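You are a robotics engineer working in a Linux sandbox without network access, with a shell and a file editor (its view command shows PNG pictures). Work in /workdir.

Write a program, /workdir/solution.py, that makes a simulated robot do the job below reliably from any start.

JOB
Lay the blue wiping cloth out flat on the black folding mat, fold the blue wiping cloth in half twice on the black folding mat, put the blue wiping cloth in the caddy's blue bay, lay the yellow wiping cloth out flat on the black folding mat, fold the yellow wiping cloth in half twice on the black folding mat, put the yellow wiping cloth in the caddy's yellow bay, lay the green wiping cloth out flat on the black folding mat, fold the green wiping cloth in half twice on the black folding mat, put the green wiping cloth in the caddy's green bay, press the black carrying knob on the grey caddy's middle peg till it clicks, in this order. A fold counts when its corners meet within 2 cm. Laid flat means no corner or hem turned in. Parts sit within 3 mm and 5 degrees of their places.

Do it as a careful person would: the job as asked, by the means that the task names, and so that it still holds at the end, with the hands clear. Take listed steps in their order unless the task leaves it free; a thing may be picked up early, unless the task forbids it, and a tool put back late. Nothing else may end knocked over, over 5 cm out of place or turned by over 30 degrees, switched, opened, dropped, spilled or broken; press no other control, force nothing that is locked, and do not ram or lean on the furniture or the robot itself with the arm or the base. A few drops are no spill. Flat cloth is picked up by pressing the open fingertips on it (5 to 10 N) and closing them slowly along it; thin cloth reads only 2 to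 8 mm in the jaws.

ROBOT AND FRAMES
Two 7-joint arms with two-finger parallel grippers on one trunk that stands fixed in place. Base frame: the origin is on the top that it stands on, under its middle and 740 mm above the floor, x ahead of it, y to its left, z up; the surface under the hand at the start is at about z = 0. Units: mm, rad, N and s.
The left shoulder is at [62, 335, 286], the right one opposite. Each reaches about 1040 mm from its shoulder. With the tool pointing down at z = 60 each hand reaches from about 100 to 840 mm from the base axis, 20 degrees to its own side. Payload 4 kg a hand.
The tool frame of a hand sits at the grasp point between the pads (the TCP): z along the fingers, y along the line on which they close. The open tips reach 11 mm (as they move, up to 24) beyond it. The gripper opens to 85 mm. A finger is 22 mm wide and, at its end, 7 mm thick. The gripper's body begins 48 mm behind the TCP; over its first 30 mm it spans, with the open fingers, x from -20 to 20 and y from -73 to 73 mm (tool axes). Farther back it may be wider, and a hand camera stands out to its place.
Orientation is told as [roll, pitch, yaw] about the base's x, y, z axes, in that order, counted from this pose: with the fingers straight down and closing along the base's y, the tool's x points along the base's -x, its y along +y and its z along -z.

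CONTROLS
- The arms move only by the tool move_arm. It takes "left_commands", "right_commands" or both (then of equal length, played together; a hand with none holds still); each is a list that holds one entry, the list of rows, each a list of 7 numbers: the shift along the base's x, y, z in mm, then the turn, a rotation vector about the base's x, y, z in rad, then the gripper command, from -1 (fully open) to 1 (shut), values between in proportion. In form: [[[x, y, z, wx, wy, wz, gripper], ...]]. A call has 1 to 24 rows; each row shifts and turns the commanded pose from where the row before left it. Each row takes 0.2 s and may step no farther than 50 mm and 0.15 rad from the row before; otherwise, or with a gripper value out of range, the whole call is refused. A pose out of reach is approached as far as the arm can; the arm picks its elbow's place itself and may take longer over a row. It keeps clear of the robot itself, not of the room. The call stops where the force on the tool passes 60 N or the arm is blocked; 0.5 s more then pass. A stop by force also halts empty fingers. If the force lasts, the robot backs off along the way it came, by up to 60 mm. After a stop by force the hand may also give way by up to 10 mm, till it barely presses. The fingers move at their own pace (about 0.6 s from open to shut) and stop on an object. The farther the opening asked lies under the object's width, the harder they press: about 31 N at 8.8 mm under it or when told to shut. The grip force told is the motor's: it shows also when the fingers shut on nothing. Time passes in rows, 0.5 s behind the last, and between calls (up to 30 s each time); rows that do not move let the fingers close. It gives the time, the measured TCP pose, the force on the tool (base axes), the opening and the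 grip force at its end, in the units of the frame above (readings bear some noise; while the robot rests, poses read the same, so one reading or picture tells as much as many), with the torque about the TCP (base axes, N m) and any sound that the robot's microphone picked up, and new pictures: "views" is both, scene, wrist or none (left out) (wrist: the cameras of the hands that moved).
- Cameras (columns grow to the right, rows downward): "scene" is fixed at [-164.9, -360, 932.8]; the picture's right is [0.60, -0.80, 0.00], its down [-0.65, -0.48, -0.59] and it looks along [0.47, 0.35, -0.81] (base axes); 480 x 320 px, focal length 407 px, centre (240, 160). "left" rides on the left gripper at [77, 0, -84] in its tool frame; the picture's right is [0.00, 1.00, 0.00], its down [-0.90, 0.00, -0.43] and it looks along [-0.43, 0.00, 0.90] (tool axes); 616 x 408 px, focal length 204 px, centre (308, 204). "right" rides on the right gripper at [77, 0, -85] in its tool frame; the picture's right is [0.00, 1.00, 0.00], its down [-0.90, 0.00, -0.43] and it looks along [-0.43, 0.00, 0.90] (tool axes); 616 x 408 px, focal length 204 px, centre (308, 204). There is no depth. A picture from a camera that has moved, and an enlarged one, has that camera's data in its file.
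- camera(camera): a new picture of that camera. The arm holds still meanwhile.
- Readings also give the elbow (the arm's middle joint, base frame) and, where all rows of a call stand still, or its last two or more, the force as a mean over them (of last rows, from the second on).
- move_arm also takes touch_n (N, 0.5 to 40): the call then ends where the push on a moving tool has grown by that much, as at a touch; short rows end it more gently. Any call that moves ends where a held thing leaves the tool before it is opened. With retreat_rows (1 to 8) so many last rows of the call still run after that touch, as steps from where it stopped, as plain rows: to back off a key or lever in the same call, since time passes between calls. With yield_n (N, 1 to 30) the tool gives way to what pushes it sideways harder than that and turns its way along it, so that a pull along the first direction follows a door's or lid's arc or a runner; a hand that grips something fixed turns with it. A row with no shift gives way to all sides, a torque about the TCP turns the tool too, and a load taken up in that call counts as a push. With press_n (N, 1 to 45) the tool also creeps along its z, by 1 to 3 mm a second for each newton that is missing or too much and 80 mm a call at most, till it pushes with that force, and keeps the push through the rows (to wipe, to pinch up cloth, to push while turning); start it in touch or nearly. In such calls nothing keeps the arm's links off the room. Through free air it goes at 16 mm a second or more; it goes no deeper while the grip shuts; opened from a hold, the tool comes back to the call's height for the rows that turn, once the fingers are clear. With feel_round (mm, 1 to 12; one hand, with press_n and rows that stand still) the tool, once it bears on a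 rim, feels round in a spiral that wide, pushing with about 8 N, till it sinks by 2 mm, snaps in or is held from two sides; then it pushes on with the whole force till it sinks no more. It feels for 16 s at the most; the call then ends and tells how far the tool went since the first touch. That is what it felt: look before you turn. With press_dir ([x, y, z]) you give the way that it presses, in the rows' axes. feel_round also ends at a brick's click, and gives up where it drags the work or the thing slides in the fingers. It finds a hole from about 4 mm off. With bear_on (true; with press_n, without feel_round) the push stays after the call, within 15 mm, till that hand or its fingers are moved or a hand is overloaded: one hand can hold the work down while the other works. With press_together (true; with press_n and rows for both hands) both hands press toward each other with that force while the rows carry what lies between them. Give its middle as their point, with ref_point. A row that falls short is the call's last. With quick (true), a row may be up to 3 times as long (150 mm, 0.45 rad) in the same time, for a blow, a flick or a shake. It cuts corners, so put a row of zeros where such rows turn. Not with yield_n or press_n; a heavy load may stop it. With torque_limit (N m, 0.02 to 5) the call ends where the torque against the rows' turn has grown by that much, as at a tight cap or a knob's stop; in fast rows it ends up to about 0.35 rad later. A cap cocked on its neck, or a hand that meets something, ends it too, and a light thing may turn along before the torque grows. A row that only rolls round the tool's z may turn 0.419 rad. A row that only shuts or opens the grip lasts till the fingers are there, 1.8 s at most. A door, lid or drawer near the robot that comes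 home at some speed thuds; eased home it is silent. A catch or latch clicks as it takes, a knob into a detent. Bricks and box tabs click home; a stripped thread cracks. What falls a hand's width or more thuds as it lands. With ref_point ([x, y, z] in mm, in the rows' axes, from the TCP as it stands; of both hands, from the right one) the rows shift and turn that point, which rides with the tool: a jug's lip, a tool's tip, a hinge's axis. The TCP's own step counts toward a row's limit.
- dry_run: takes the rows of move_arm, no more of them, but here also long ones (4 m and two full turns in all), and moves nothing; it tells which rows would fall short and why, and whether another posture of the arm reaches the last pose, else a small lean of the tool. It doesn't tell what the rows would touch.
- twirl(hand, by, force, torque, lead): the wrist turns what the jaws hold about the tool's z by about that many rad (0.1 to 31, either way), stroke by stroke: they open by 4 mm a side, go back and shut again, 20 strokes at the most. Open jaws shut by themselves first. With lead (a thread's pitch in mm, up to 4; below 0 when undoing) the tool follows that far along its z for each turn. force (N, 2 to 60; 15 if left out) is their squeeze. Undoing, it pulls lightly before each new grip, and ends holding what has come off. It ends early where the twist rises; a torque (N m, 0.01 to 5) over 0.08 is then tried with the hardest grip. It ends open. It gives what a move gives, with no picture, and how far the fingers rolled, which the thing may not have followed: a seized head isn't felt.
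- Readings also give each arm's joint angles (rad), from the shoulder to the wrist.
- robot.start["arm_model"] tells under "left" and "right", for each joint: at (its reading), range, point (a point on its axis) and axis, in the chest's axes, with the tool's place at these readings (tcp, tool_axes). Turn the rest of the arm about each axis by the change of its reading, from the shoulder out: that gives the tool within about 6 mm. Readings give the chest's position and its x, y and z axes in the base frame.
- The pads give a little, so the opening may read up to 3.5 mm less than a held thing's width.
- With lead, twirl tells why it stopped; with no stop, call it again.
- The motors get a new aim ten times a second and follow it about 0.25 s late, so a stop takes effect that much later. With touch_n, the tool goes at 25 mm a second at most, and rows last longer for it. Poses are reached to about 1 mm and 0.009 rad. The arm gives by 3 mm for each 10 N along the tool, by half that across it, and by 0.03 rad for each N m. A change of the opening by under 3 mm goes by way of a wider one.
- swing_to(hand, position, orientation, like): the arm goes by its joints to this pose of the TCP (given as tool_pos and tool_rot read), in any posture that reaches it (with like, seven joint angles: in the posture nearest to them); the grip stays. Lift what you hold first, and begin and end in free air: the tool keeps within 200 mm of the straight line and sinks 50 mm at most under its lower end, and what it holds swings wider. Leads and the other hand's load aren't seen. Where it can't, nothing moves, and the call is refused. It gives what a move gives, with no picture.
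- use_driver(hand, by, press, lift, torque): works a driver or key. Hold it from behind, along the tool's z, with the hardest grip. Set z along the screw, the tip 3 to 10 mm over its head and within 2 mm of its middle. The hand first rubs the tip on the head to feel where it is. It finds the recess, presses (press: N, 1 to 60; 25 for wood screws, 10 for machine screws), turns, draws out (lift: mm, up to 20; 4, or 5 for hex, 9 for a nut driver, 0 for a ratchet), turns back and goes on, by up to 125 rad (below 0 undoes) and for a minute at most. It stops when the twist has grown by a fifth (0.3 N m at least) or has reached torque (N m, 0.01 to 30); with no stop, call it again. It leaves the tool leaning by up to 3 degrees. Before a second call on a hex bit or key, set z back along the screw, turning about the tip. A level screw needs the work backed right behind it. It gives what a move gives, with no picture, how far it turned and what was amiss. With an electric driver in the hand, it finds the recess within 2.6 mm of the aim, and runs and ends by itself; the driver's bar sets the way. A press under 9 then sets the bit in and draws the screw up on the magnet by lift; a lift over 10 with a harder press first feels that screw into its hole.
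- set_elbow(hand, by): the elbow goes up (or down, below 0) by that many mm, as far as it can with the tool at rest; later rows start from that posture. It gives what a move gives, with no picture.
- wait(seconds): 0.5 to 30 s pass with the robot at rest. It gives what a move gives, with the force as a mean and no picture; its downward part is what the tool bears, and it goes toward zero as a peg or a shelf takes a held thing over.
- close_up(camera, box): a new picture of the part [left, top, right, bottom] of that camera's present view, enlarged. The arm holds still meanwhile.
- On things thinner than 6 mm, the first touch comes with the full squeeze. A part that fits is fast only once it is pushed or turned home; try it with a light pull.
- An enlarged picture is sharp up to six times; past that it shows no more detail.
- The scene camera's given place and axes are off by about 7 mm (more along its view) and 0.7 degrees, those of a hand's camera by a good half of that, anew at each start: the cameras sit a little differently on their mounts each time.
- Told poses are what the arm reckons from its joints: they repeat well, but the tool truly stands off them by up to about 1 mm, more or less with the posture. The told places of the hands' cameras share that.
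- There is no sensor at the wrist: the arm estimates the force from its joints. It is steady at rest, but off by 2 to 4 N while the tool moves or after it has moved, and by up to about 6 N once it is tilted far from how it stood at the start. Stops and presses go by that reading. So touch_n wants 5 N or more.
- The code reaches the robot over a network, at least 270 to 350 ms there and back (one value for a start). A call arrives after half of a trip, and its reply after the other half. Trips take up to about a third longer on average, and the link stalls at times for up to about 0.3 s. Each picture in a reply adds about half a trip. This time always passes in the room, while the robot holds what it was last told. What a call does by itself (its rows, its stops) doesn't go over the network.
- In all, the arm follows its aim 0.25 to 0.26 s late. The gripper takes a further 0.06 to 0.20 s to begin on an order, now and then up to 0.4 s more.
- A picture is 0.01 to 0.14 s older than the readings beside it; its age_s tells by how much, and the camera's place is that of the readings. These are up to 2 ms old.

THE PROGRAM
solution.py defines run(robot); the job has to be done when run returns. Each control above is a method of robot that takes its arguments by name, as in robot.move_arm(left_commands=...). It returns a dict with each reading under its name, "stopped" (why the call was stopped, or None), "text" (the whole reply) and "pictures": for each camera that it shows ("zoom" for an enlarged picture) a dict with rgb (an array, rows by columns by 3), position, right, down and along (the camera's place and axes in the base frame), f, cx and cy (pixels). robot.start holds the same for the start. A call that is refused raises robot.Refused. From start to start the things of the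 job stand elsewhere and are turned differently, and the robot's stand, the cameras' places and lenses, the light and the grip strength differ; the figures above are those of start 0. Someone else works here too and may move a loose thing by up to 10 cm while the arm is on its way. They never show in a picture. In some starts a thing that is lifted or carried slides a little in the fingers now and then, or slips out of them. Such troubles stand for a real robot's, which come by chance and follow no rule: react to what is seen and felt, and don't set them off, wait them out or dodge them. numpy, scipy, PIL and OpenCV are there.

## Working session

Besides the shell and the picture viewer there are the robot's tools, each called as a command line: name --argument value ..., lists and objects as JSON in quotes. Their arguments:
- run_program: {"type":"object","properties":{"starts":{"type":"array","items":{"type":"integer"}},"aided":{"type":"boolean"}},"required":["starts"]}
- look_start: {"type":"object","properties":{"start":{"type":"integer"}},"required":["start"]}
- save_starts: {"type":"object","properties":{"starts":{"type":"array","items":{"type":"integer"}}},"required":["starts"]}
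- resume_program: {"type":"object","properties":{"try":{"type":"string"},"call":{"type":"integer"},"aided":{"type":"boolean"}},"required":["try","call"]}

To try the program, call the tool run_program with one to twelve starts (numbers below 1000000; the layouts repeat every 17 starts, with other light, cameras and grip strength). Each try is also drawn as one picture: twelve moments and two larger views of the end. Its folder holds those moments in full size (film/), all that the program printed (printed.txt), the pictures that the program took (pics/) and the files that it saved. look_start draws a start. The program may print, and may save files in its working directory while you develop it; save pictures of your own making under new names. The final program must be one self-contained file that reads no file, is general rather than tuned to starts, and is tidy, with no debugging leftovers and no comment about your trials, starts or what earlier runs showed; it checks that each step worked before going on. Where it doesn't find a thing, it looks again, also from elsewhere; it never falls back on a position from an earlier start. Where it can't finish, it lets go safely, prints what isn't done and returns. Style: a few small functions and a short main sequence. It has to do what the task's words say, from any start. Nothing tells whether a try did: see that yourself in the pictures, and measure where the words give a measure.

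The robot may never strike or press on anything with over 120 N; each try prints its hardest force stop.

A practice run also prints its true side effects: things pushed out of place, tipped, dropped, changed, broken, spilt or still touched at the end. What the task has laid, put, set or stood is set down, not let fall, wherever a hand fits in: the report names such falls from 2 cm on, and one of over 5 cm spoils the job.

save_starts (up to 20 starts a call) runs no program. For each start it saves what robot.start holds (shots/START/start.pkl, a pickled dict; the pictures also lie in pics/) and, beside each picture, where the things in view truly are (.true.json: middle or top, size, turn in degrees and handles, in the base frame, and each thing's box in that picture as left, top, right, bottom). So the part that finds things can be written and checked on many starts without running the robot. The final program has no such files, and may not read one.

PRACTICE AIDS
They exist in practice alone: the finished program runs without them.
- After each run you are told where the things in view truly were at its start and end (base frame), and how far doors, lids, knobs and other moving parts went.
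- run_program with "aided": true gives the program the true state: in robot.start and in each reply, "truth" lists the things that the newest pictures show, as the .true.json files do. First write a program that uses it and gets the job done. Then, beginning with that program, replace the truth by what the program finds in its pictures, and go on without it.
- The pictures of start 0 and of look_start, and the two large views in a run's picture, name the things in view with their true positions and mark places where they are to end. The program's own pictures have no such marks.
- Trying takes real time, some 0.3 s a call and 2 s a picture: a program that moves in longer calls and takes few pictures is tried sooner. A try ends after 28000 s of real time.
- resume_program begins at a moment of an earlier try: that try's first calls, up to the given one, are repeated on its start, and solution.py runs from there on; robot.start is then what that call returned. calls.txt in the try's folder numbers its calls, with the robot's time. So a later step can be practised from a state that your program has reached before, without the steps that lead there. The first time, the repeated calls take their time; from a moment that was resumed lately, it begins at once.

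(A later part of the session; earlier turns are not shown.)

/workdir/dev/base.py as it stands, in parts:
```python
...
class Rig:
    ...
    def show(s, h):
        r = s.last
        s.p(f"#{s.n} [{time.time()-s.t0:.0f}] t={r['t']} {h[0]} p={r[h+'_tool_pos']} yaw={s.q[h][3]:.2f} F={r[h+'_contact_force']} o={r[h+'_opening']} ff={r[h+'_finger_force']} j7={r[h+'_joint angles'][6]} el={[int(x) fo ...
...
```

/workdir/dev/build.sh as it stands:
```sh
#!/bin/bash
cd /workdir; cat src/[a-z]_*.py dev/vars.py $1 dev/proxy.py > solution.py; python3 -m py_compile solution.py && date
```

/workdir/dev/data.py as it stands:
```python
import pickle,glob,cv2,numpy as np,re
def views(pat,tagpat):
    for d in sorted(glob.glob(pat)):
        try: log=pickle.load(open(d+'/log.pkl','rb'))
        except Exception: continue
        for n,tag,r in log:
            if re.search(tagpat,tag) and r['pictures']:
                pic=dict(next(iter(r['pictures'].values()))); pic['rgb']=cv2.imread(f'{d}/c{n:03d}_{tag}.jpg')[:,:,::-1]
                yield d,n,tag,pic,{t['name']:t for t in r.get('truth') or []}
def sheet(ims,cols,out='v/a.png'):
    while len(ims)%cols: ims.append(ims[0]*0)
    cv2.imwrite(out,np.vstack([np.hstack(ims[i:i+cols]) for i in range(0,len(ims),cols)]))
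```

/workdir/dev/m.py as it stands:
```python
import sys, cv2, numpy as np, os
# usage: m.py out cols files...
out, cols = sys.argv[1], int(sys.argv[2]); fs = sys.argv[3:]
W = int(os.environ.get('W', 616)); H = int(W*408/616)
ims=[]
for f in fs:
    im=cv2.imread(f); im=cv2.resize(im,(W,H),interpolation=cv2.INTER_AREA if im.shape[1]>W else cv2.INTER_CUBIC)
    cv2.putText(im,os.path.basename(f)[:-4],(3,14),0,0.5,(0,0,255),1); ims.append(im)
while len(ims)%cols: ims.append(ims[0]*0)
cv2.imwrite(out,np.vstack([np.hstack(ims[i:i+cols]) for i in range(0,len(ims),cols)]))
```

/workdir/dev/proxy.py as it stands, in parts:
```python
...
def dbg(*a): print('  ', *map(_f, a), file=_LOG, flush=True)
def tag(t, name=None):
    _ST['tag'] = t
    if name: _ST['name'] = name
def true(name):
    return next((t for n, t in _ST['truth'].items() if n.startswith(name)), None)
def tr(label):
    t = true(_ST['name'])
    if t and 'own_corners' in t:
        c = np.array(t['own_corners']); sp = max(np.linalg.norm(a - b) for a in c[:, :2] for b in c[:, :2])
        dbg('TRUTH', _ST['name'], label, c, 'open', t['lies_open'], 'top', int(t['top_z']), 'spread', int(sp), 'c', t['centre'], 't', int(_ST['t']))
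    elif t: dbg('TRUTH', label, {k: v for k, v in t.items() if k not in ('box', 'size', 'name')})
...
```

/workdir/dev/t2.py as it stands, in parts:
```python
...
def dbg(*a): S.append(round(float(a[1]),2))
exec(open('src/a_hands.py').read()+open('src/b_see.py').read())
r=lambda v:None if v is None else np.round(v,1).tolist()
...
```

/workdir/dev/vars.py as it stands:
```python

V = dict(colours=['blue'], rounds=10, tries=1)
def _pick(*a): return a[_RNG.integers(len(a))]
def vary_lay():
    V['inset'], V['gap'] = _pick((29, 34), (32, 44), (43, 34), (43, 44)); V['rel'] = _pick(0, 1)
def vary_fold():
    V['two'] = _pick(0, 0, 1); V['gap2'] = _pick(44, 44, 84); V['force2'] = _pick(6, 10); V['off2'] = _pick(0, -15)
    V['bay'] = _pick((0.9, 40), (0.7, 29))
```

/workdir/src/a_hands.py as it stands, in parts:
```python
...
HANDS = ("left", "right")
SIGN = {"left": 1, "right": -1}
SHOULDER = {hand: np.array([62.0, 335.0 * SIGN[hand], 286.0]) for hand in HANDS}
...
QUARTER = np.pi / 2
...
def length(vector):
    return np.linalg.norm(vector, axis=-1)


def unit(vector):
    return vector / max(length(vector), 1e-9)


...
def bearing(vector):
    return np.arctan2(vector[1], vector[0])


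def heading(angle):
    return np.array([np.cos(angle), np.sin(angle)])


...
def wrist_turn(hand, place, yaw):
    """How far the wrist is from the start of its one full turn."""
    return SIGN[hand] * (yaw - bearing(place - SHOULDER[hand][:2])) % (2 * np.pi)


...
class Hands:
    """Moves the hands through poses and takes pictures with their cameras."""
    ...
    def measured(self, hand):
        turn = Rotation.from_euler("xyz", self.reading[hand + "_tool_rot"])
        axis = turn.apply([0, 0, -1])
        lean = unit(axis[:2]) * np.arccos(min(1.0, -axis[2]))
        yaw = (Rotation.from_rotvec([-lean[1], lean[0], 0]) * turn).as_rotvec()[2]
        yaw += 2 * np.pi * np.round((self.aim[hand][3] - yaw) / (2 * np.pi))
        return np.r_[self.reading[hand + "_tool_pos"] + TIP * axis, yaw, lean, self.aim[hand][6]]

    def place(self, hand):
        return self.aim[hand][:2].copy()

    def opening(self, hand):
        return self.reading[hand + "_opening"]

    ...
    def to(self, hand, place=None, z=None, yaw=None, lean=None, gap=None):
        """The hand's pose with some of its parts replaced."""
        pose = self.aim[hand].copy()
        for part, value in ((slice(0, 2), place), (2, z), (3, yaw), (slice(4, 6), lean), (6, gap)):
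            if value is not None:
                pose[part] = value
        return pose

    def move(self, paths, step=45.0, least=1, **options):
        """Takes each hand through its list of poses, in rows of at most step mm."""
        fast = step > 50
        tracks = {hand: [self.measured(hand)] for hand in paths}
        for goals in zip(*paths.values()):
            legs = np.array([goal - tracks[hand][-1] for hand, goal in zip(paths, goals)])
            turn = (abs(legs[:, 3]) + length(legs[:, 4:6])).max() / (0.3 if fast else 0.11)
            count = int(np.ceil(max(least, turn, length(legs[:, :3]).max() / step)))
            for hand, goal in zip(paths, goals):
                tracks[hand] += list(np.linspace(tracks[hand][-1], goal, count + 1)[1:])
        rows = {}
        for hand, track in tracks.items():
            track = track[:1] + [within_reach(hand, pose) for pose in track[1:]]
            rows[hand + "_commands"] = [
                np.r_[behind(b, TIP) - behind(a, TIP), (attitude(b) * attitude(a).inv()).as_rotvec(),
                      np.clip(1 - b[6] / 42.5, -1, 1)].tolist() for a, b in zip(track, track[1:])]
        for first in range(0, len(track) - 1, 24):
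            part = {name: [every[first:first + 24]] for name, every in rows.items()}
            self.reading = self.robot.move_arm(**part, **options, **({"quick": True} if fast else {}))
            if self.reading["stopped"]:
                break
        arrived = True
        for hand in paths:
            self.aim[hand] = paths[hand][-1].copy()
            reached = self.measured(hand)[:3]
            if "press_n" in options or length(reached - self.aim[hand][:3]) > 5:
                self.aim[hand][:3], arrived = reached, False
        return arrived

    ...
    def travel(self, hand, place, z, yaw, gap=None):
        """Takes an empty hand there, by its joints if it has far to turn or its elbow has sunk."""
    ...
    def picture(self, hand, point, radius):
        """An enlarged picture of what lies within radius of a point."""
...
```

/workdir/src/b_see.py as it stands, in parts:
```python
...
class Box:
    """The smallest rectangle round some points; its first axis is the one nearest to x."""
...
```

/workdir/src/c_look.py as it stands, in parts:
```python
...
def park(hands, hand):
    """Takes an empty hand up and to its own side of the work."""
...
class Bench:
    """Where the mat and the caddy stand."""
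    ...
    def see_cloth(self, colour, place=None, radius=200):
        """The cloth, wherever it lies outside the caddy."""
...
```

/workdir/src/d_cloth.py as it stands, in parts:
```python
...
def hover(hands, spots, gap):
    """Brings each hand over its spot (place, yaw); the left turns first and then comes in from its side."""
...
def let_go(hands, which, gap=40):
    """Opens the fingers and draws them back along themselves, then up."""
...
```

```bash
cd /workdir; for s in 0 2 13; do echo == $s; grep -E "CALIB|MAT|PAIR|ACT|HALF|FAILED|SQUARE|leant|blocked|reach|REFUS" runs/024_start$s/log.txt | cut -c1-110 | tr -s ' ' | tr '\n' ';' | sed 's/; PAIR/\nPAIR/g'; echo; done; tail -30 runs/024_start0/log.txt | grep '^#' | tail -1 | cut -c1-40; python3 dev/t3.py 'runs/024*' see 8 240
```

```text
== 0
 CALIB right [358.7, -95.2, -0.8, -1.9, -2.3]; MAT [359,-95] [331,299]; CALIB left [360.1, 248.4, -0.9, -2.8, -4.4]
PAIR [288,-210] 0.85 [380,12] 0.70; ACT lift 32 44 0; FAILED a hand lost its hold or was stopped on the way
PAIR [386,-189] 0.72 [308,33] 0.10; ACT lift 29 34 0; FAILED a hand lost its hold or was stopped on the way; ACT draw 32 44 1
PAIR [475,-26] 0.31 [239,-117] 0.19; ACT lift 43 44 0; HALF 103.55 [-1,-0]
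PAIR [409,-68] 0.41 [190,-113] 0.44; ACT lift 43 34 0; HALF 76.11 [1,0]
PAIR [475,6] 0.06 [301,-111] 0.59; ACT lift 32 44 0; FAILED a hand lost its hold or was stopped on the way
PAIR [507,-189] 0.40 [399,27] 0.74; ACT lift 29 34 1; FAILED a hand lost its hold or was stopped on the way
PAIR [232,-169] 0.05 [243,51] 0.11; ACT lift 43 44 0; HALF 87.49 [-1,-0]
PAIR [270,32] 0.46 [252,-205] 0.01; ACT lift 43 34 1; FAILED the fingers did not get the cloth
PAIR [400,-117] 0.07 [245,51] 0.36; ACT lift 32 44 1; HALF 78.99 [1,0]; FAILED the blue cloth would not lie flat;
== 2
 CALIB right [310.4, -96.4, 5.8, 1.4, -7.5]; MAT [310,-96] [331,300]; CALIB left [310.7, 248.4, 3.9, 0.8, -1.5]
PAIR [272,-178] 0.89 [321,50] 0.64; ACT lift 29 34 1; FAILED the fingers did not get the cloth
PAIR [269,-182] 0.86 [336,52] 0.84; ACT lift 43 44 0; FAILED a hand lost its hold or was stopped on the way
PAIR [304,-217] 0.69 [322,29] 0.87; ACT lift 29 34 0; FAILED the fingers did not get the cloth
PAIR [303,50] 0.83 [230,-161] 0.47; ACT lift 43 34 0; HALF 92.34 [-1,-0]
PAIR [239,46] 0.79 [223,-195] 0.28; ACT lift 29 34 1; FAILED the fingers did not get the cloth
PAIR [228,49] 0.76 [228,-194] 0.13; ACT lift 32 44 1; HALF 104.37 [-1,-0]
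PAIR [419,-87] 0.35 [224,34] 0.81; ACT lift 29 34 0; HALF 90.93 [1,0]
PAIR [474,-152] 0.17 [237,-221] 0.81; ACT lift 29 34 0; FAILED the fingers did not get the cloth
PAIR [474,-164] 0.07 [246,-220] 0.74; ACT lift 32 44 0; FAILED a hand lost its hold or was stopped on the way
PAIR [230,44] 0.15 [236,-125] 0.08; ACT lift 29 34 1; HALF 91.47 [-1,-0]; FAILED the blue cloth would not lie flat;
== 13
 CALIB right [360.6, -95.7, 3.7, 1.1, -8.6]; MAT [361,-96] [330,299]; CALIB left [359.7, 249.0, 7.0, -6.0, -6.6]
PAIR [405,-112] 0.00 [269,-36] 0.01; ACT lift 32 44 1; FAILED the fingers did not get the cloth; ACT draw 43 34 1
PAIR [364,-206] 0.78 [402,35] 0.86; ACT lift 43 44 1; HALF 105.78 [1,0]
PAIR [463,70] 0.77 [313,-116] 0.17; ACT lift 32 44 1; HALF 95.24 [-1,-0]
PAIR [424,-228] 0.48 [243,-123] 0.10; ACT lift 32 44 0; HALF 78.59 [-1,-0]
PAIR [434,41] 0.04 [210,-36] 0.05; ACT lift 32 44 1; HALF 96.15 [-1,-0]
PAIR [404,-208] 0.55 [415,29] 0.20; ACT lift 32 44 1; FAILED a hand lost its hold or was stopped on the way
PAIR [313,-191] 0.10 [237,33] 0.45; ACT lift 43 44 0; HALF 83.63 [-1,-0]
PAIR [441,-138] 0.77 [257,12] 0.25; ACT lift 32 44 1; FAILED a hand lost its hold or was stopped on the way; ACT draw 43 44 1; FAILED the blue cloth would not lie flat;
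#152 [940] t=471.3 move_  l=[452,-4,133]
```

View /workdir/v/a.png

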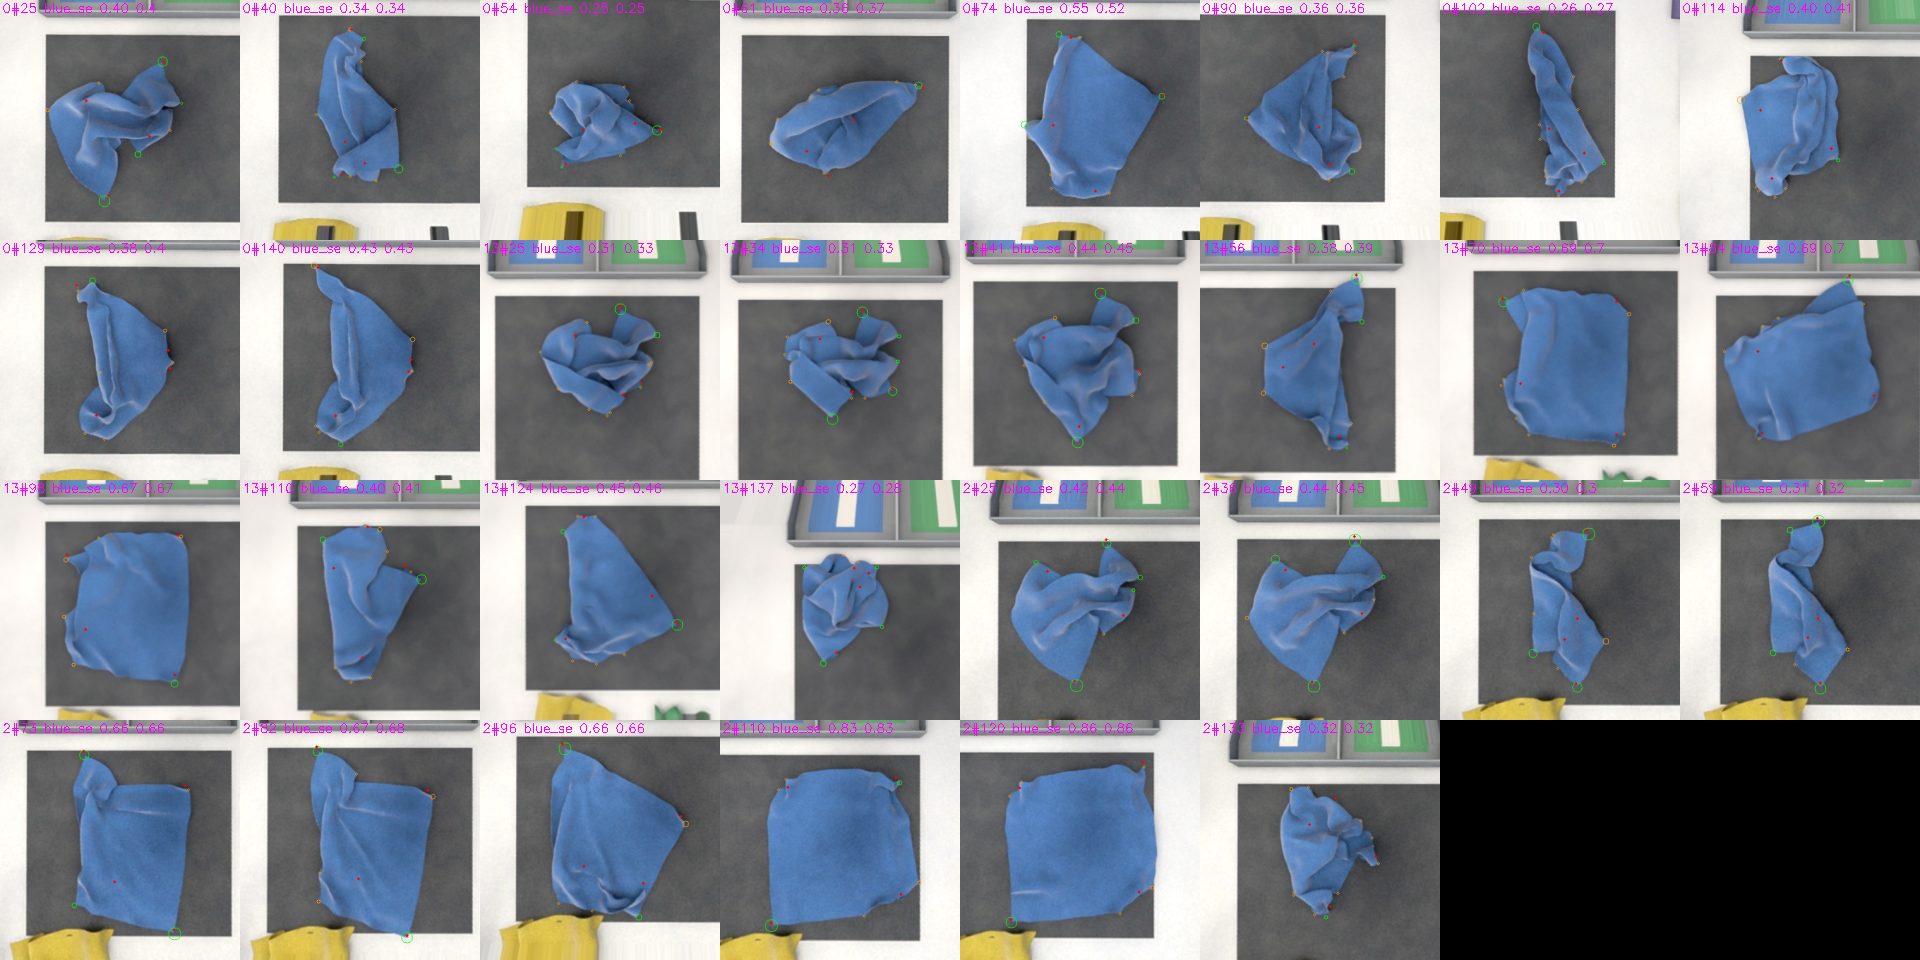

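```bash
cd /workdir && sed -n '/^#25 /,/^#54 /p' runs/024_start0/log.txt | cut -c1-200; for s in 0 2 13; do echo == $s; grep -B3 "FAILED a" runs/024_start$s/log.txt | cut -c1-200 | grep -v -e FAILED -e '^--'; done; python3 -c "
import cv2; print(cv2.imread('runs/024_start0/c025_blue_see.jpg').shape)"
```

```text
#25 [53] t=71.2 close blue_see 
   TRUTH blue see [[380,11,3],[357,-106,3],[292,-200,23],[257,-50,3]] open 0.40 top 48 spread 228 c [311,-80,17] t 71
   PAIR [288,-210] 0.85 [380,12] 0.70
   ACT lift 32 44 0
#26 [58] t=77.7 swing  r=[282,-178,174] y-3.0 F[0,0,0] o=85.3 e[113,-325]
#27 [59] t=79.3 move_  r=[281,-179,114] y-3.0 F[0,-1,1] o=43.9 e[172,-305]
#28 [62] t=81.7 move_  l=[366,81,174] y2.7 F[-1,1,0] o=44.3 e[156,209]
#29 [64] t=83.1 move_  l=[365,-16,113] y2.7 F[0,1,0] o=44.3 e[186,131]
#30 [68] t=84.7 move_  l=[365,-16,29] y2.7 F[0,0,0] o=44.3 e[222,95] r=[282,-179,28] y-3.0 F[0,0,2] o=43.9 e[256,-235]
#31 [101] t=94.2 move_  l=[366,-18,27] y2.7 F[0,0,6] o=2.2 e[221,94] r=[280,-178,27] y-3.0 F[0,-1,5] o=1.1 e[252,-228]
#32 [114] t=97.7 move_  l=[298,7,304] y2.4 F[0,0,0] o=2.2 e[112,246] r=[300,-176,306] y-2.4 F[0,-1,0] o=0.7 e[47,-338]
   FAILED a hand lost its hold or was stopped on the way
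#33 [123] t=100.2 move_  l=[298,8,95] y2.4 F[0,0,0] o=2.2 e[169,153]
#34 [133] t=103.2 move_  l=[300,4,47] y2.4 F[0,-3,7] o=2.2 e[194,125]
#35 [142] t=105.5 move_  r=[300,-177,97] y-2.4 F[1,-1,1] o=0.7 e[201,-294]
#36 [153] t=108.5 move_  r=[301,-176,43] y-2.4 F[0,0,1] o=0.7 e[252,-257]
#37 [161] t=111.2 move_  l=[298,7,134] y2.4 F[0,1,0] o=39.6 e[149,174] r=[300,-176,134] y-2.4 F[-1,0,1] o=40.0 e[164,-312]
#38 [163] t=113.7 move_ blue_see l=[419,200,224] y2.9 F[0,0,0] o=39.6 e[154,262]
#39 [165] t=115.4 move_ blue_see r=[360,-102,330] y-1.6 F[0,0,0] o=40.0 e[144,-326]
#40 [166] t=115.4 close blue_see 
   TRUTH blue see [[308,33,3],[329,-179,2],[292,-197,15],[298,-145,3]] open 0.34 top 36 spread 230 c [322,-110,11] t 115
   PAIR [386,-189] 0.72 [308,33] 0.10
   ACT lift 29 34 0
#41 [168] t=118.3 move_  r=[365,-169,114] y-2.3 F[0,-1,0] o=34.6 e[227,-302]
#42 [169] t=120.5 move_  l=[307,92,174] y3.1 F[0,0,0] o=33.5 e[120,234]
#43 [171] t=121.8 move_  l=[306,4,114] y3.1 F[0,1,0] o=33.5 e[149,148]
#44 [177] t=124.2 move_  l=[306,4,28] y3.1 F[0,0,0] o=33.5 e[193,103] r=[366,-169,29] y-2.3 F[0,-1,3] o=34.6 e[292,-262]
#45 [218] t=134.4 move_  l=[306,0,28] y3.1 F[0,-1,8] o=2.5 e[191,101] r=[364,-169,29] y-2.3 F[0,0,6] o=2.2 e[290,-258]
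#46 [231] t=137.9 move_  l=[298,8,304] y2.4 F[0,0,-1] o=1.4 e[112,246] r=[300,-177,307] y-2.4 F[1,0,0] o=2.2 e[45,-337]
   FAILED a hand lost its hold or was stopped on the way
#47 [239] t=140.4 move_  l=[302,-2,103] y2.4 F[1,-12,15] o=2.2 e[169,160]
#48 [244] t=142.0 move_  l=[298,11,78] y2.4 F[0,0,0] o=0.0 e[178,145]
   TEXT stopped in row 4 (left hand): the held thing left the tool; the commanded pose is now the measured one
#49 [253] t=144.5 move_  r=[299,-176,94] y-2.4 F[0,-1,0] o=1.4 e[206,-296]
#50 [262] t=147.3 move_  r=[301,-176,44] y-2.4 F[0,-2,1] o=1.4 e[252,-259]
#51 [267] t=149.9 move_  l=[298,11,134] y2.4 F[0,0,0] o=40.7 e[154,180] r=[300,-176,135] y-2.4 F[0,0,2] o=39.6 e[163,-313]
#52 [269] t=151.7 move_ blue_see l=[420,201,224] y2.9 F[0,0,0] o=40.7 e[156,265]
#53 [270] t=153.4 move_ blue_see r=[360,-103,330] y-1.6 F[0,0,1] o=39.6 e[147,-327]
#54 [271] t=153.4 close blue_see 
== 0
#30 [68] t=84.7 move_  l=[365,-16,29] y2.7 F[0,0,0] o=44.3 e[222,95] r=[282,-179,28] y-3.0 F[0,0,2] o=43.9 e[256,-235]
#31 [101] t=94.2 move_  l=[366,-18,27] y2.7 F[0,0,6] o=2.2 e[221,94] r=[280,-178,27] y-3.0 F[0,-1,5] o=1.1 e[252,-228]
#32 [114] t=97.7 move_  l=[298,7,304] y2.4 F[0,0,0] o=2.2 e[112,246] r=[300,-176,306] y-2.4 F[0,-1,0] o=0.7 e[47,-338]
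#44 [177] t=124.2 move_  l=[306,4,28] y3.1 F[0,0,0] o=33.5 e[193,103] r=[366,-169,29] y-2.3 F[0,-1,3] o=34.6 e[292,-262]
#45 [218] t=134.4 move_  l=[306,0,28] y3.1 F[0,-1,8] o=2.5 e[191,101] r=[364,-169,29] y-2.3 F[0,0,6] o=2.2 e[290,-258]
#46 [231] t=137.9 move_  l=[298,8,304] y2.4 F[0,0,-1] o=1.4 e[112,246] r=[300,-177,307] y-2.4 F[1,0,0] o=2.2 e[45,-337]
#94 [560] t=274.8 move_  l=[457,-20,28] y2.5 F[0,0,0] o=43.9 e[330,162] r=[333,-113,27] y-1.7 F[0,0,0] o=43.9 e[256,-191]
#95 [584] t=284.6 move_  l=[456,-21,28] y2.5 F[0,0,7] o=2.2 e[330,161] r=[333,-115,27] y-1.7 F[1,0,7] o=2.2 e[256,-193]
#96 [598] t=289.5 move_  l=[418,-7,304] y-2.4 F[0,0,0] o=2.2 e[196,208] r=[420,-163,306] y-0.8 F[0,0,0] o=2.2 e[153,-307]
#106 [621] t=308.7 move_  l=[404,-1,29] y-3.0 F[0,0,2] o=34.6 e[281,140] r=[478,-182,28] y-1.8 F[0,-1,0] o=33.8 e[307,-197]
#107 [651] t=318.1 move_  l=[405,-3,28] y-3.0 F[2,0,7] o=4.3 e[280,141] r=[477,-181,28] y-1.8 F[0,0,7] o=5.8 e[305,-198]
#108 [661] t=322.2 move_  l=[298,14,305] y2.4 F[0,-1,0] o=1.4 e[141,272] r=[300,-184,307] y-2.4 F[0,1,0] o=1.4 e[50,-351]
== 2
#41 [140] t=131.3 move_  l=[340,10,28] y-3.1 F[0,0,1] o=43.9 e[278,164] r=[260,-140,28] y-2.9 F[1,1,0] o=44.4 e[241,-205]
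#42 [158] t=136.2 move_  l=[339,7,29] y-3.0 F[1,0,7] o=8.5 e[275,162] r=[260,-140,27] y-2.9 F[1,0,7] o=1.6 e[239,-201]
#43 [174] t=139.6 move_  l=[273,0,305] y2.7 F[1,0,0] o=1.6 e[149,276] r=[274,-171,306] y-2.4 F[-1,1,-1] o=1.6 e[29,-343]
#125 [675] t=420.4 move_  l=[446,-147,29] y1.0 F[0,0,1] o=43.9 e[312,79] r=[269,-197,28] y2.4 F[0,0,0] o=44.4 e[255,-241]
#126 [695] t=428.7 move_  l=[446,-147,28] y1.0 F[0,-1,6] o=2.3 e[312,80] r=[269,-194,27] y2.4 F[3,0,6] o=3.7 e[255,-239]
#127 [708] t=433.8 move_  l=[275,7,304] y2.4 F[0,0,0] o=2.1 e[115,262] r=[273,-179,305] y-2.4 F[-1,0,0] o=1.6 e[19,-341]
== 13
#102 [600] t=320.2 move_  l=[393,5,28] y2.4 F[0,-1,0] o=43.9 e[283,149] r=[390,-178,28] y-2.7 F[0,0,1] o=43.9 e[268,-195]
#103 [622] t=329.4 move_  l=[394,4,28] y2.4 F[1,-2,7] o=3.7 e[282,150] r=[389,-178,28] y-2.7 F[0,2,7] o=8.7 e[268,-197]
#104 [630] t=332.7 move_  l=[299,10,305] y2.4 F[1,-1,0] o=2.1 e[138,265] r=[300,-180,306] y-2.4 F[1,0,-1] o=1.6 e[51,-349]
#128 [745] t=403.6 move_  l=[288,6,28] y-1.8 F[1,0,2] o=43.9 e[248,148] r=[410,-130,28] y-1.8 F[0,0,0] o=44.4 e[285,-200]
#129 [779] t=413.1 move_  l=[290,2,27] y-1.8 F[2,0,7] o=3.9 e[244,144] r=[410,-130,28] y-1.8 F[0,0,6] o=2.1 e[286,-203]
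#130 [795] t=418.1 move_  l=[298,1,308] y2.8 F[0,-12,0] o=2.3 e[179,288] r=[300,-172,306] y-2.4 F[0,13,-1] o=1.6 e[51,-343]
(408, 616, 3)
```

```bash
cd /workdir && python3 - <<'E'
s=open('src/a_hands.py').read()
s=s.replace('''            if "press_n" in options or length(reached - self.aim[hand][:3]) > 5:''','''            if "press_n" in options or self.reading["stopped"] or length(reached - self.aim[hand][:3]) > 12:''')
open('src/a_hands.py','w').write(s)
E
cat > dev/res.py <<'E'

def resume(robot):
    """hands and bench from the truth, for resumed experiments"""
    g=Hands(robot)
    for h in HANDS:
        r=g.reading; g.aim[h][3]=bearing(g.place(h)-SHOULDER[h][:2])+SIGN[h]*(np.pi-r[h+'_joint angles'][6]); g.aim[h][6]=0 if r[h+'_finger_force']>3 else r[h+'_opening']; g.aim[h]=g.measured(h)
    robot.camera(camera='scene')
    b=Bench.__new__(Bench); b.hands=g; m=np.array(true('black fold')['top'][:2])
    b.mat=Box(m+np.array([[166,150],[-166,150],[-166,-150],[166,-150.]])); b.work=m+np.clip([360,-85]-m,-12,[25,10]); b.caddy=np.array([m[0],248.])
    b.bays=dict(blue=np.array([-82.5,-82.5]),yellow=np.array([-82.5,82.5]),green=np.array([82.5,-82.5]))
    for h,e in V.get('cal',{}).items(): g.camera_error[h]=np.array(e,float)
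    vary_lay(); vary_fold()
    return g,b
def closeup(g,p,t,h='right',rad=50):
    g.travel(h,np.array(p[:2],float)+heading(g.aim[h][3])*25,75,g.aim[h][3],85); tag(t); g.picture(h,np.r_[p[:2],5],rad); tag('')
def own(): return np.array(true(_ST['name'])['own_corners'])[:,:2]
E
cat > dev/e19.py <<'E'
def run(robot):
    g,b=resume(robot); C=own()
    for i,c in enumerate(C): closeup(g,c,f'c{i}')
E
cat dev/res.py dev/e19.py > /tmp/e.py; dev/build.sh /tmp/e.py; grep -E "^#" runs/018_start5/log.txt | tail -22 | head -12 | cut -c1-110
```

```text
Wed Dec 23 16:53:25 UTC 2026
#26 [42] t=147.2 r p=[270.3, 14.8, 26.9] yaw=-1.00 F=[0.6, 2.2, 0.6] o=0.0 ff=30.1 j7=0.756 el=[246, -138, 610
#27 [45] t=148.6 r p=[263.9, 14.8, 26.6] yaw=-1.00 F=[0.9, 1.2, 6.6] o=0.0 ff=29.9 j7=0.735 el=[241, -134, 611
#28 [47] t=149.8 r p=[262.5, 13.9, 68.6] yaw=-1.00 F=[1.2, -0.3, -2.2] o=0.0 ff=29.4 j7=0.777 el=[228, -165, 6
#30 [49] t=152.7 l p=[419.9, 170.3, 229.8] yaw=0.80 F=[0.4, -0.1, 0.2] o=85.2 ff=0.1 j7=1.902 el=[173, 292, 68
#30 [49] t=152.7 r p=[357.2, -126.7, 328.8] yaw=-1.57 F=[1.5, -0.3, -2.1] o=85.2 ff=0.1 j7=0.93 el=[114, -316,
#32 [51] t=156.0 l p=[268.4, -89.5, 110.7] yaw=0.02 F=[1.1, 0.2, 0.0] o=43.6 ff=0.0 j7=1.813 el=[214, 139, 628
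#32 [51] t=156.0 r p=[467.3, -86.8, 109.1] yaw=0.02 F=[0.5, -1.1, 0.2] o=43.6 ff=0.1 j7=2.054 el=[355, -329, 5
#33 [53] t=158.2 l p=[267.5, -89.9, 27.1] yaw=0.02 F=[-0.7, 0.3, -0.4] o=43.6 ff=0.0 j7=1.773 el=[231, 94, 588
#33 [53] t=158.2 r p=[467.0, -86.5, 26.4] yaw=0.02 F=[2.4, 1.9, -0.8] o=43.6 ff=0.0 j7=1.957 el=[389, -306, 54
#34 [61] t=162.8 l p=[268.4, -90.9, 27.3] yaw=0.02 F=[0.5, 0.6, 7.9] o=2.0 ff=37.2 j7=1.772 el=[233, 94, 587] 
#34 [61] t=162.8 r p=[468.2, -85.7, 26.7] yaw=0.02 F=[0.3, -0.9, 6.6] o=2.0 ff=36.4 j7=1.955 el=[388, -305, 54
#35 [67] t=166.2 l p=[267.6, -90.3, 148.0] yaw=0.02 F=[0.2, -1.0, 0.6] o=2.0 ff=36.7 j7=1.82 el=[205, 156, 640
```

resume_program --try "024_start2" --call 110 --aided true

```text
start 2: the program ran to its end; ended at 375 s after 9 calls; force stops 0; side effects: none; picture: runs/025_start2/film.png
truly, at the start (base frame, mm): blue wiping cloth middle [280.0, -46.0, 16.0], its own corners [[321.0, 49.0, 3.0], [348.0, -71.0, 3.0], [271.0, -175.0, 3.0], [228.0, -1.0, 3.0]], 44% lying open; black folding mat top [310.0, -95.0, 2.0], turned -90.0 degrees; caddy's blue bay top [228.0, 165.0, 4.0], turned -90.0 degrees; yellow wiping cloth middle [206.0, -341.0, 14.0], its own corners [[164.0, -367.0, 1.0], [208.0, -448.0, 1.0], [286.0, -234.0, 3.0], [117.0, -258.0, 1.0]], 42% lying open; caddy's yellow bay top [228.0, 330.0, 4.0], turned -90.0 degrees; green wiping cloth middle [438.0, -369.0, 21.0], its own corners [[358.0, -324.0, 1.0], [479.0, -340.0, 1.0], [525.0, -390.0, 1.0], [451.0, -471.0, 9.0]], 28% lying open; caddy's green bay top [393.0, 165.0, 4.0], turned -90.0 degrees; black carrying knob middle [403.0, 284.0, 29.0], turned 61.0 degrees; hairnet box middle [620.0, -460.0, 35.0], turned -87.0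 degrees; hand paste tin middle [620.0, -260.0, 30.0], turned -90.0 degrees; glove box middle [620.0, 140.0, 30.0], turned -93.0 degrees; swab box middle [620.0, -70.0, 23.0], turned -91.0 degrees; grey caddy middle [310.0, 248.0, 27.0], turned -90.0 degrees
truly, at the end (base frame, mm): blue wiping cloth middle [348.0, -88.0, 6.0], its own corners [[436.0, 10.0, 28.0], [444.0, -175.0, 12.0], [239.0, -220.0, 3.0], [265.0, -5.0, 3.0]], 83% lying open; black folding mat top [310.0, -95.0, 2.0], turned -90.0 degrees; caddy's blue bay top [228.0, 165.0, 4.0], turned -90.0 degrees; yellow wiping cloth middle [206.0, -341.0, 14.0], its own corners [[164.0, -367.0, 1.0], [208.0, -448.0, 1.0], [286.0, -234.0, 3.0], [117.0, -258.0, 1.0]], 42% lying open; green wiping cloth middle [438.0, -369.0, 21.0], its own corners [[358.0, -324.0, 1.0], [479.0, -340.0, 1.0], [525.0, -390.0, 1.0], [451.0, -471.0, 9.0]], 28% lying open; caddy's green bay top [393.0, 165.0, 4.0], turned -90.0 degrees; black carrying knob middle [403.0, 284.0, 29.0], turned 61.0 degrees; grey caddy middle [310.0, 248.0, 27.0], turned -90.0 degrees; glove box middle [620.0, 140.0, 30.0], turned -93.0 degrees; swab box middle [620.0, -70.0, 23.0], turned -91.0 degrees; hand paste tin middle [620.0, -260.0, 30.0], turned -90.0 degrees
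```

```bash
cd /workdir && cat > dev/show.sh <<'E'
#!/bin/bash
# newest run: grep of log + montage of tagged pictures
cd /workdir; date; D=$(ls -d runs/* | tail -1); echo $D; grep -E "${1:-TRUTH|FAIL|EXC|Error|leant|blocked|reach|REFUS}" $D/log.txt | cut -c1-${CW:-170}; W=${W:-460} python3 dev/m.py v/a.png ${COLS:-4} $(ls $D/c*.jpg | grep -v '_.jpg')
E
chmod +x dev/show.sh; W=616 COLS=2 dev/show.sh
```

```text
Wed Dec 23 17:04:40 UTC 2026
runs/025_start2
```

View /workdir/v/a.png

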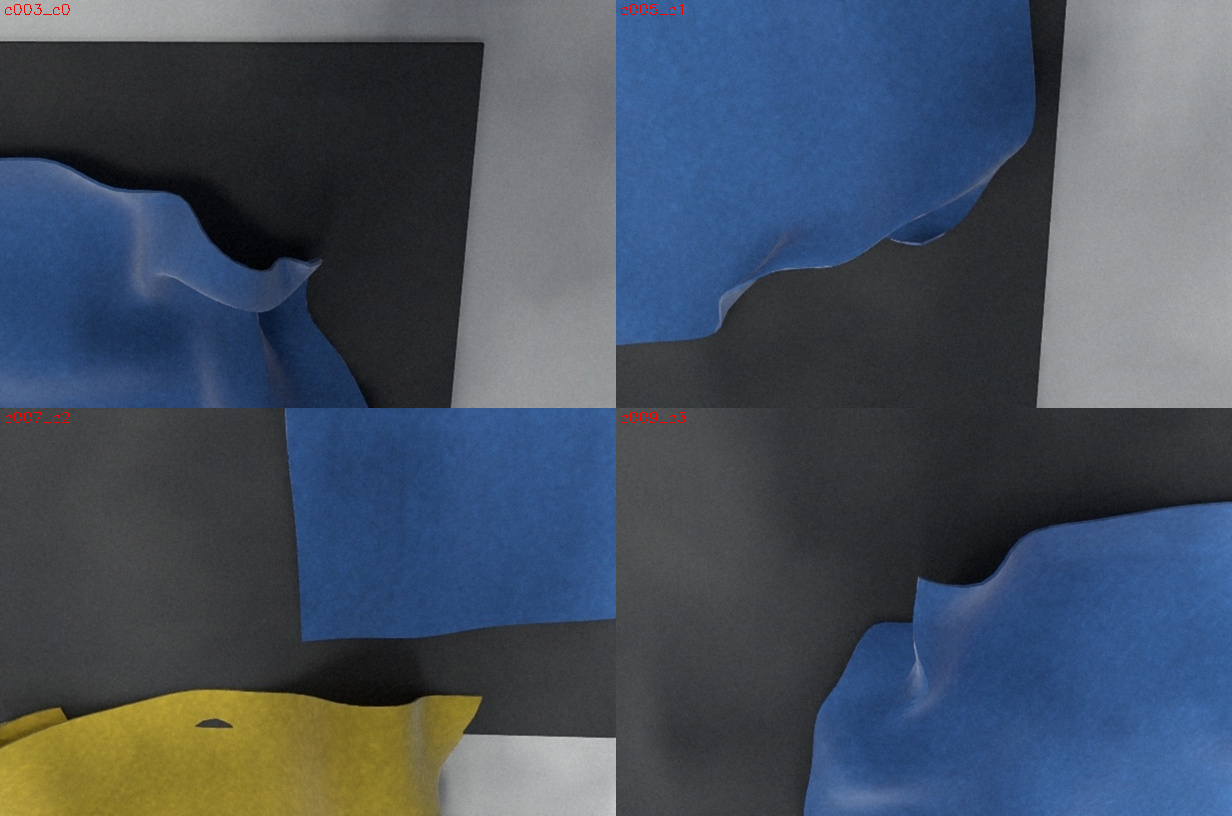

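```bash
cd /workdir
cat > dev/x.sh <<'E'
#!/bin/bash
cd /workdir; cat dev/res.py dev/$1.py > /tmp/e.py; dev/build.sh /tmp/e.py
E
chmod +x dev/x.sh
cat > dev/e20.py <<'E'
def nip(g,h,p,u,gap,end,force=7):
    yaw=min((bearing(u)+s*QUARTER for s in (1,-1)),key=lambda y:abs(wrist_turn(h,p,y)-2.0))
    g.travel(h,p,60,yaw,gap); g.move({h:[g.to(h,z=24),g.to(h,z=4)]},least=2); e=heading(yaw)
    g.move({h:[g.to(h)]*3+[g.to(h,p+e*(k%2),gap=x) for k,x in enumerate(np.linspace(gap,end,7)[1:],1)]+[g.to(h,p+e,gap=end),g.to(h,p,gap=end)]},press_n=force)
    dbg('HELD',g.opening(h),g.reading[h+'_finger_force'])
def run(robot):
    g,b=resume(robot); h='right'
    for i,(kind,end) in enumerate((('bis',0),('bis',0),('bis',10),('hem',0))):
        C=own(); a,c=unit(C[(i+1)%4]-C[i]),unit(C[i-1]-C[i])
        p,u=(C[i]+unit(a+c)*32,unit(a+c)) if kind=='bis' else (C[i]+a*41+c*25,a)
        nip(g,h,p,u,44,end); tag(f'held{i}'); g.picture(h,np.r_[p,10],45); tag('')
        let_go(g,[h],44); closeup(g,p,f'free{i}',rad=45); tr('free')
E
dev/x.sh e20
```

```text
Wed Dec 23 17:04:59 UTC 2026
```

resume_program --try "018_start5" --call 79 --aided true

```text
start 5: the program ran to its end; ended at 220 s after 31 calls; force stops 0; side effects: none; picture: runs/026_start5/film.png
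truly, at the start (base frame, mm): blue wiping cloth middle [339.0, -49.0, 17.0], its own corners [[345.0, 41.0, 3.0], [382.0, -77.0, 3.0], [373.0, -162.0, 11.0], [297.0, -19.0, 4.0]], 42% lying open; black folding mat top [360.0, -95.0, 2.0], turned -90.0 degrees; caddy's blue bay top [278.0, 166.0, 4.0], turned -90.0 degrees; yellow wiping cloth middle [246.0, -372.0, 23.0], its own corners [[181.0, -368.0, 5.0], [192.0, -438.0, 6.0], [364.0, -379.0, 1.0], [238.0, -269.0, 1.0]], 33% lying open; caddy's yellow bay top [278.0, 331.0, 4.0], turned -90.0 degrees; green wiping cloth middle [506.0, -396.0, 17.0], its own corners [[432.0, -331.0, 23.0], [527.0, -343.0, 1.0], [599.0, -369.0, 1.0], [562.0, -504.0, 7.0]], 36% lying open; caddy's green bay top [443.0, 166.0, 4.0], turned -90.0 degrees; black carrying knob middle [405.0, 313.0, 29.0], turned -152.0 degrees; grey caddy middle [360.0, 248.0, 27.0], turned -90.0 degrees; glove box middle [670.0, 140.0, 30.0], turned -93.0 degrees; swab box middle [670.0, -70.0, 23.0], turned -91.0 degrees; hand paste tin middle [670.0, -260.0, 30.0], turned -90.0 degrees
truly, at the end (base frame, mm): blue wiping cloth middle [379.0, -91.0, 4.0], its own corners [[487.0, 38.0, 3.0], [503.0, -200.0, 5.0], [273.0, -213.0, 3.0], [261.0, 19.0, 3.0]], 95% lying open; black folding mat top [360.0, -95.0, 2.0], turned -90.0 degrees; caddy's blue bay top [278.0, 166.0, 4.0], turned -90.0 degrees; yellow wiping cloth middle [246.0, -372.0, 23.0], its own corners [[181.0, -368.0, 5.0], [192.0, -438.0, 6.0], [364.0, -379.0, 1.0], [238.0, -269.0, 1.0]], 33% lying open; caddy's yellow bay top [278.0, 331.0, 4.0], turned -90.0 degrees; green wiping cloth middle [506.0, -396.0, 17.0], its own corners [[432.0, -331.0, 23.0], [527.0, -343.0,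 1.0], [599.0, -369.0, 1.0], [562.0, -504.0, 7.0]], 36% lying open; caddy's green bay top [443.0, 166.0, 4.0], turned -90.0 degrees; black carrying knob middle [405.0, 313.0, 29.0], turned -152.0 degrees; grey caddy middle [360.0, 248.0, 27.0], turned -90.0 degrees; glove box middle [670.0, 140.0, 30.0], turned -93.0 degrees; swab box middle [670.0, -70.0, 23.0], turned -91.0 degrees; hand paste tin middle [670.0, -260.0, 30.0], turned -90.0 degrees
```

```bash
cd /workdir && dev/show.sh "TRUTH|HELD|EXC|Error"; grep -B2 HELD $(ls -d runs/* | tail -1)/log.txt | cut -c1-100
```

```text
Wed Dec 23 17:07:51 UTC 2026
runs/026_start5
   HELD 1.60 31.60
   TRUTH blue free [[499,36,3],[505,-191,3],[259,-199,3],[266,47,3]] open 0.96 top 15 spread 337 c [382,-75,4] t 167
   HELD 2.00 36.50
   TRUTH blue free [[512,36,3],[507,-199,4],[274,-212,3],[273,33,3]] open 0.96 top 16 spread 343 c [395,-85,4] t 188
   HELD 9.60 1.10
   TRUTH blue free [[503,27,3],[505,-207,5],[276,-212,3],[263,22,3]] open 0.96 top 12 spread 333 c [386,-95,4] t 205
   HELD 2.00 36.00
   TRUTH blue free [[487,38,3],[503,-200,5],[273,-213,3],[261,19,3]] open 0.95 top 15 spread 329 c [379,-91,4] t 219
#3 [4] t=157.8 move_  r=[466,13,28] y-0.8 F[2,1,0] o=44.0 e[347,-180]
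#4 [12] t=162.2 move_  r=[468,14,27] y-0.8 F[0,0,7] o=1.6 e[348,-178]
   HELD 1.60 31.60
--
#11 [24] t=175.6 move_  r=[483,-170,28] y-2.3 F[1,2,-2] o=44.4 e[315,-217]
#12 [37] t=183.9 move_  r=[482,-168,26] y-2.3 F[0,-1,7] o=2.0 e[316,-214]
   HELD 2.00 36.50
--
#19 [51] t=196.4 move_  r=[296,-189,28] y-0.8 F[1,1,0] o=44.0 e[266,-252]
#20 [59] t=200.5 move_  r=[296,-189,27] y-0.8 F[-1,1,9] o=9.6 e[263,-245]
   HELD 9.60 1.10
--
#26 [70] t=209.3 move_  r=[305,-3,28] y-1.6 F[1,1,-2] o=44.0 e[185,-96]
#27 [82] t=213.8 move_  r=[306,-2,27] y-1.6 F[1,0,7] o=2.0 e[189,-98]
   HELD 2.00 36.00
```

View /workdir/v/a.png

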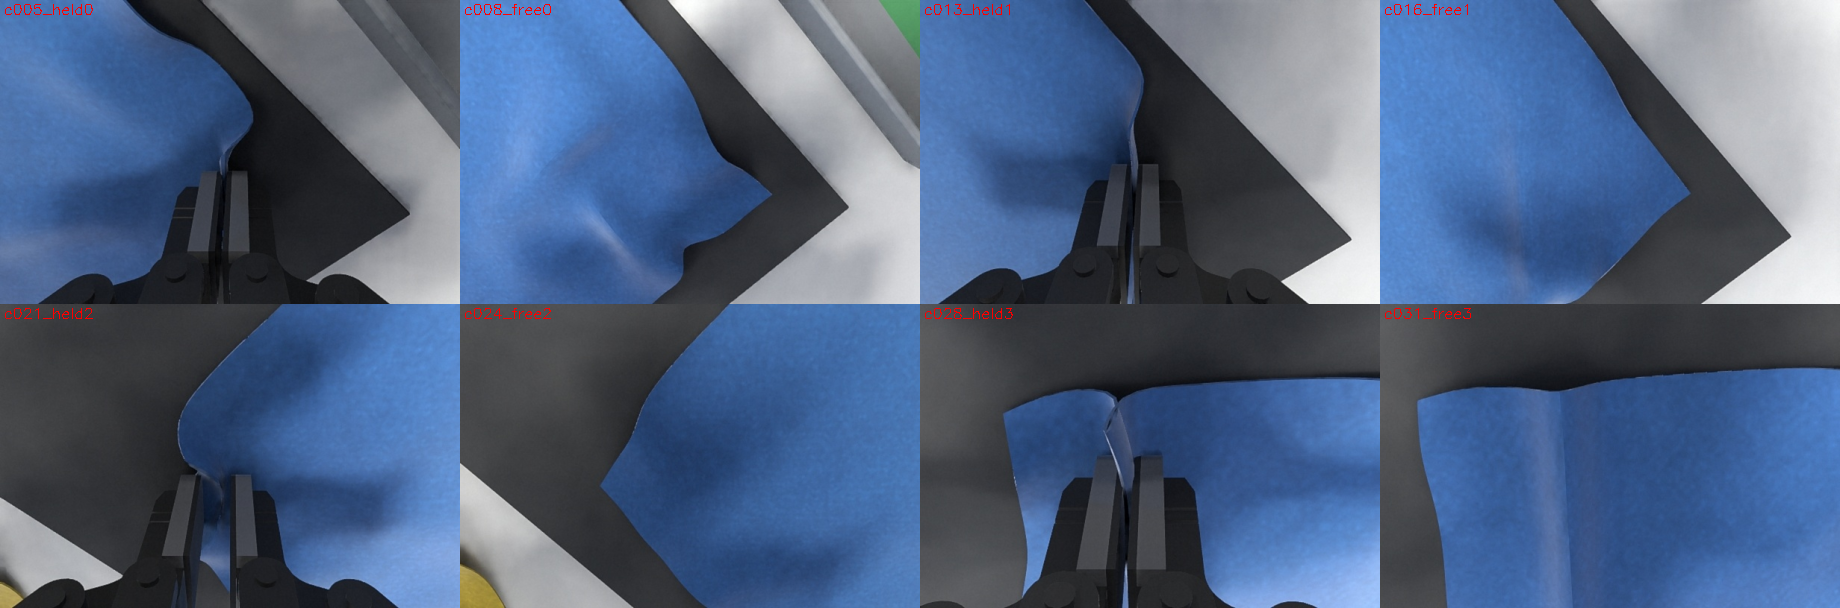

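```bash
cd /workdir
cat > dev/e21.py <<'E'
def stroke(g,h,a,c,force=5):
    g.move({h:[g.to(h,a,40),g.to(h,a,20),g.to(h,a,5)]},least=2)
    g.move({h:[g.to(h),g.to(h,c)]},step=10,least=2,press_n=force)
    g.move({h:[g.to(h,z=60)]})
def run(robot):
    g,b=resume(robot)
    for i in (1,0,3):
        C=own(); m=np.array(true('blue w')['centre'][:2]); u=unit(C[i]-m)
        h,o=('left','right') if u[1]>0 else ('right','left')
        yaw=min((bearing(u)+s*QUARTER for s in (1,-1)),key=lambda y:abs(wrist_turn(h,C[i],y)-2.4))
        hover(g,{h:(m+u*60,yaw),o:(m-u*110,yaw+np.pi)},0)
        g.move({o:[g.to(o,z=25),g.to(o,z=5)]},least=2); g.move({o:[g.to(o)]},least=3,press_n=15,bear_on=True)
        for k in range(2):
            stroke(g,h,m+u*60,m+u*200,(4,9)[k]); tr('stroked')
            g.move({h:[g.to(h,m+u*150+heading(yaw)*30,75)]}); tag(f'c{i}_{k}'); g.picture(h,np.r_[m+u*150,5],60); tag('')
        g.move({x:[g.to(x,z=110)] for x in HANDS}); park(g,'left')
    tag('blue_see'); b.see_cloth('blue')
E
dev/x.sh e21
```

```text
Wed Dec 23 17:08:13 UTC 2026
```

resume_program --try "024_start2" --call 110 --aided true

```text
start 2: the program ran to its end; ended at 487 s after 57 calls; force stops 0; side effects: none; picture: runs/027_start2/film.png
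truly, at the start (base frame, mm): blue wiping cloth middle [280.0, -46.0, 16.0], its own corners [[321.0, 49.0, 3.0], [348.0, -71.0, 3.0], [271.0, -175.0, 3.0], [228.0, -1.0, 3.0]], 44% lying open; black folding mat top [310.0, -95.0, 2.0], turned -90.0 degrees; caddy's blue bay top [228.0, 165.0, 4.0], turned -90.0 degrees; yellow wiping cloth middle [206.0, -341.0, 14.0], its own corners [[164.0, -367.0, 1.0], [208.0, -448.0, 1.0], [286.0, -234.0, 3.0], [117.0, -258.0, 1.0]], 42% lying open; caddy's yellow bay top [228.0, 330.0, 4.0], turned -90.0 degrees; green wiping cloth middle [438.0, -369.0, 21.0], its own corners [[358.0, -324.0, 1.0], [479.0, -340.0, 1.0], [525.0, -390.0, 1.0], [451.0, -471.0, 9.0]], 28% lying open; caddy's green bay top [393.0, 165.0, 4.0], turned -90.0 degrees; black carrying knob middle [403.0, 284.0, 29.0], turned 61.0 degrees; hairnet box middle [620.0, -460.0, 35.0], turned -87.0 degrees; hand paste tin middle [620.0, -260.0, 30.0], turned -90.0 degrees; glove box middle [620.0, 140.0, 30.0], turned -93.0 degrees; swab box middle [620.0, -70.0, 23.0], turned -91.0 degrees; grey caddy middle [310.0, 248.0, 27.0], turned -90.0 degrees
truly, at the end (base frame, mm): blue wiping cloth middle [397.0, -15.0, 9.0], its own corners [[498.0, 45.0, 1.0], [429.0, -65.0, 3.0], [268.0, -121.0, 3.0], [338.0, 81.0, 1.0]], 59% lying open; black folding mat top [310.0, -95.0, 2.0], turned -90.0 degrees; caddy's blue bay top [228.0, 165.0, 4.0], turned -90.0 degrees; yellow wiping cloth middle [206.0, -341.0, 14.0], its own corners [[164.0, -367.0, 1.0], [208.0, -448.0, 1.0], [286.0, -234.0, 3.0], [117.0, -258.0, 1.0]], 42% lying open; caddy's yellow bay top [228.0, 330.0, 4.0], turned -90.0 degrees; green wiping cloth middle [437.0, -369.0, 20.0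], its own corners [[357.0, -324.0, 1.0], [476.0, -334.0, 4.0], [523.0, -394.0, 2.0], [451.0, -471.0, 9.0]], 28% lying open; caddy's green bay top [393.0, 165.0, 4.0], turned -90.0 degrees; black carrying knob middle [403.0, 284.0, 29.0], turned 61.0 degrees; grey caddy middle [310.0, 248.0, 27.0], turned -90.0 degrees; glove box middle [620.0, 140.0, 30.0], turned -93.0 degrees; swab box middle [651.0, -57.0, 23.0], turned -91.0 degrees; hand paste tin middle [620.0, -260.0, 30.0], turned -90.0 degrees
```

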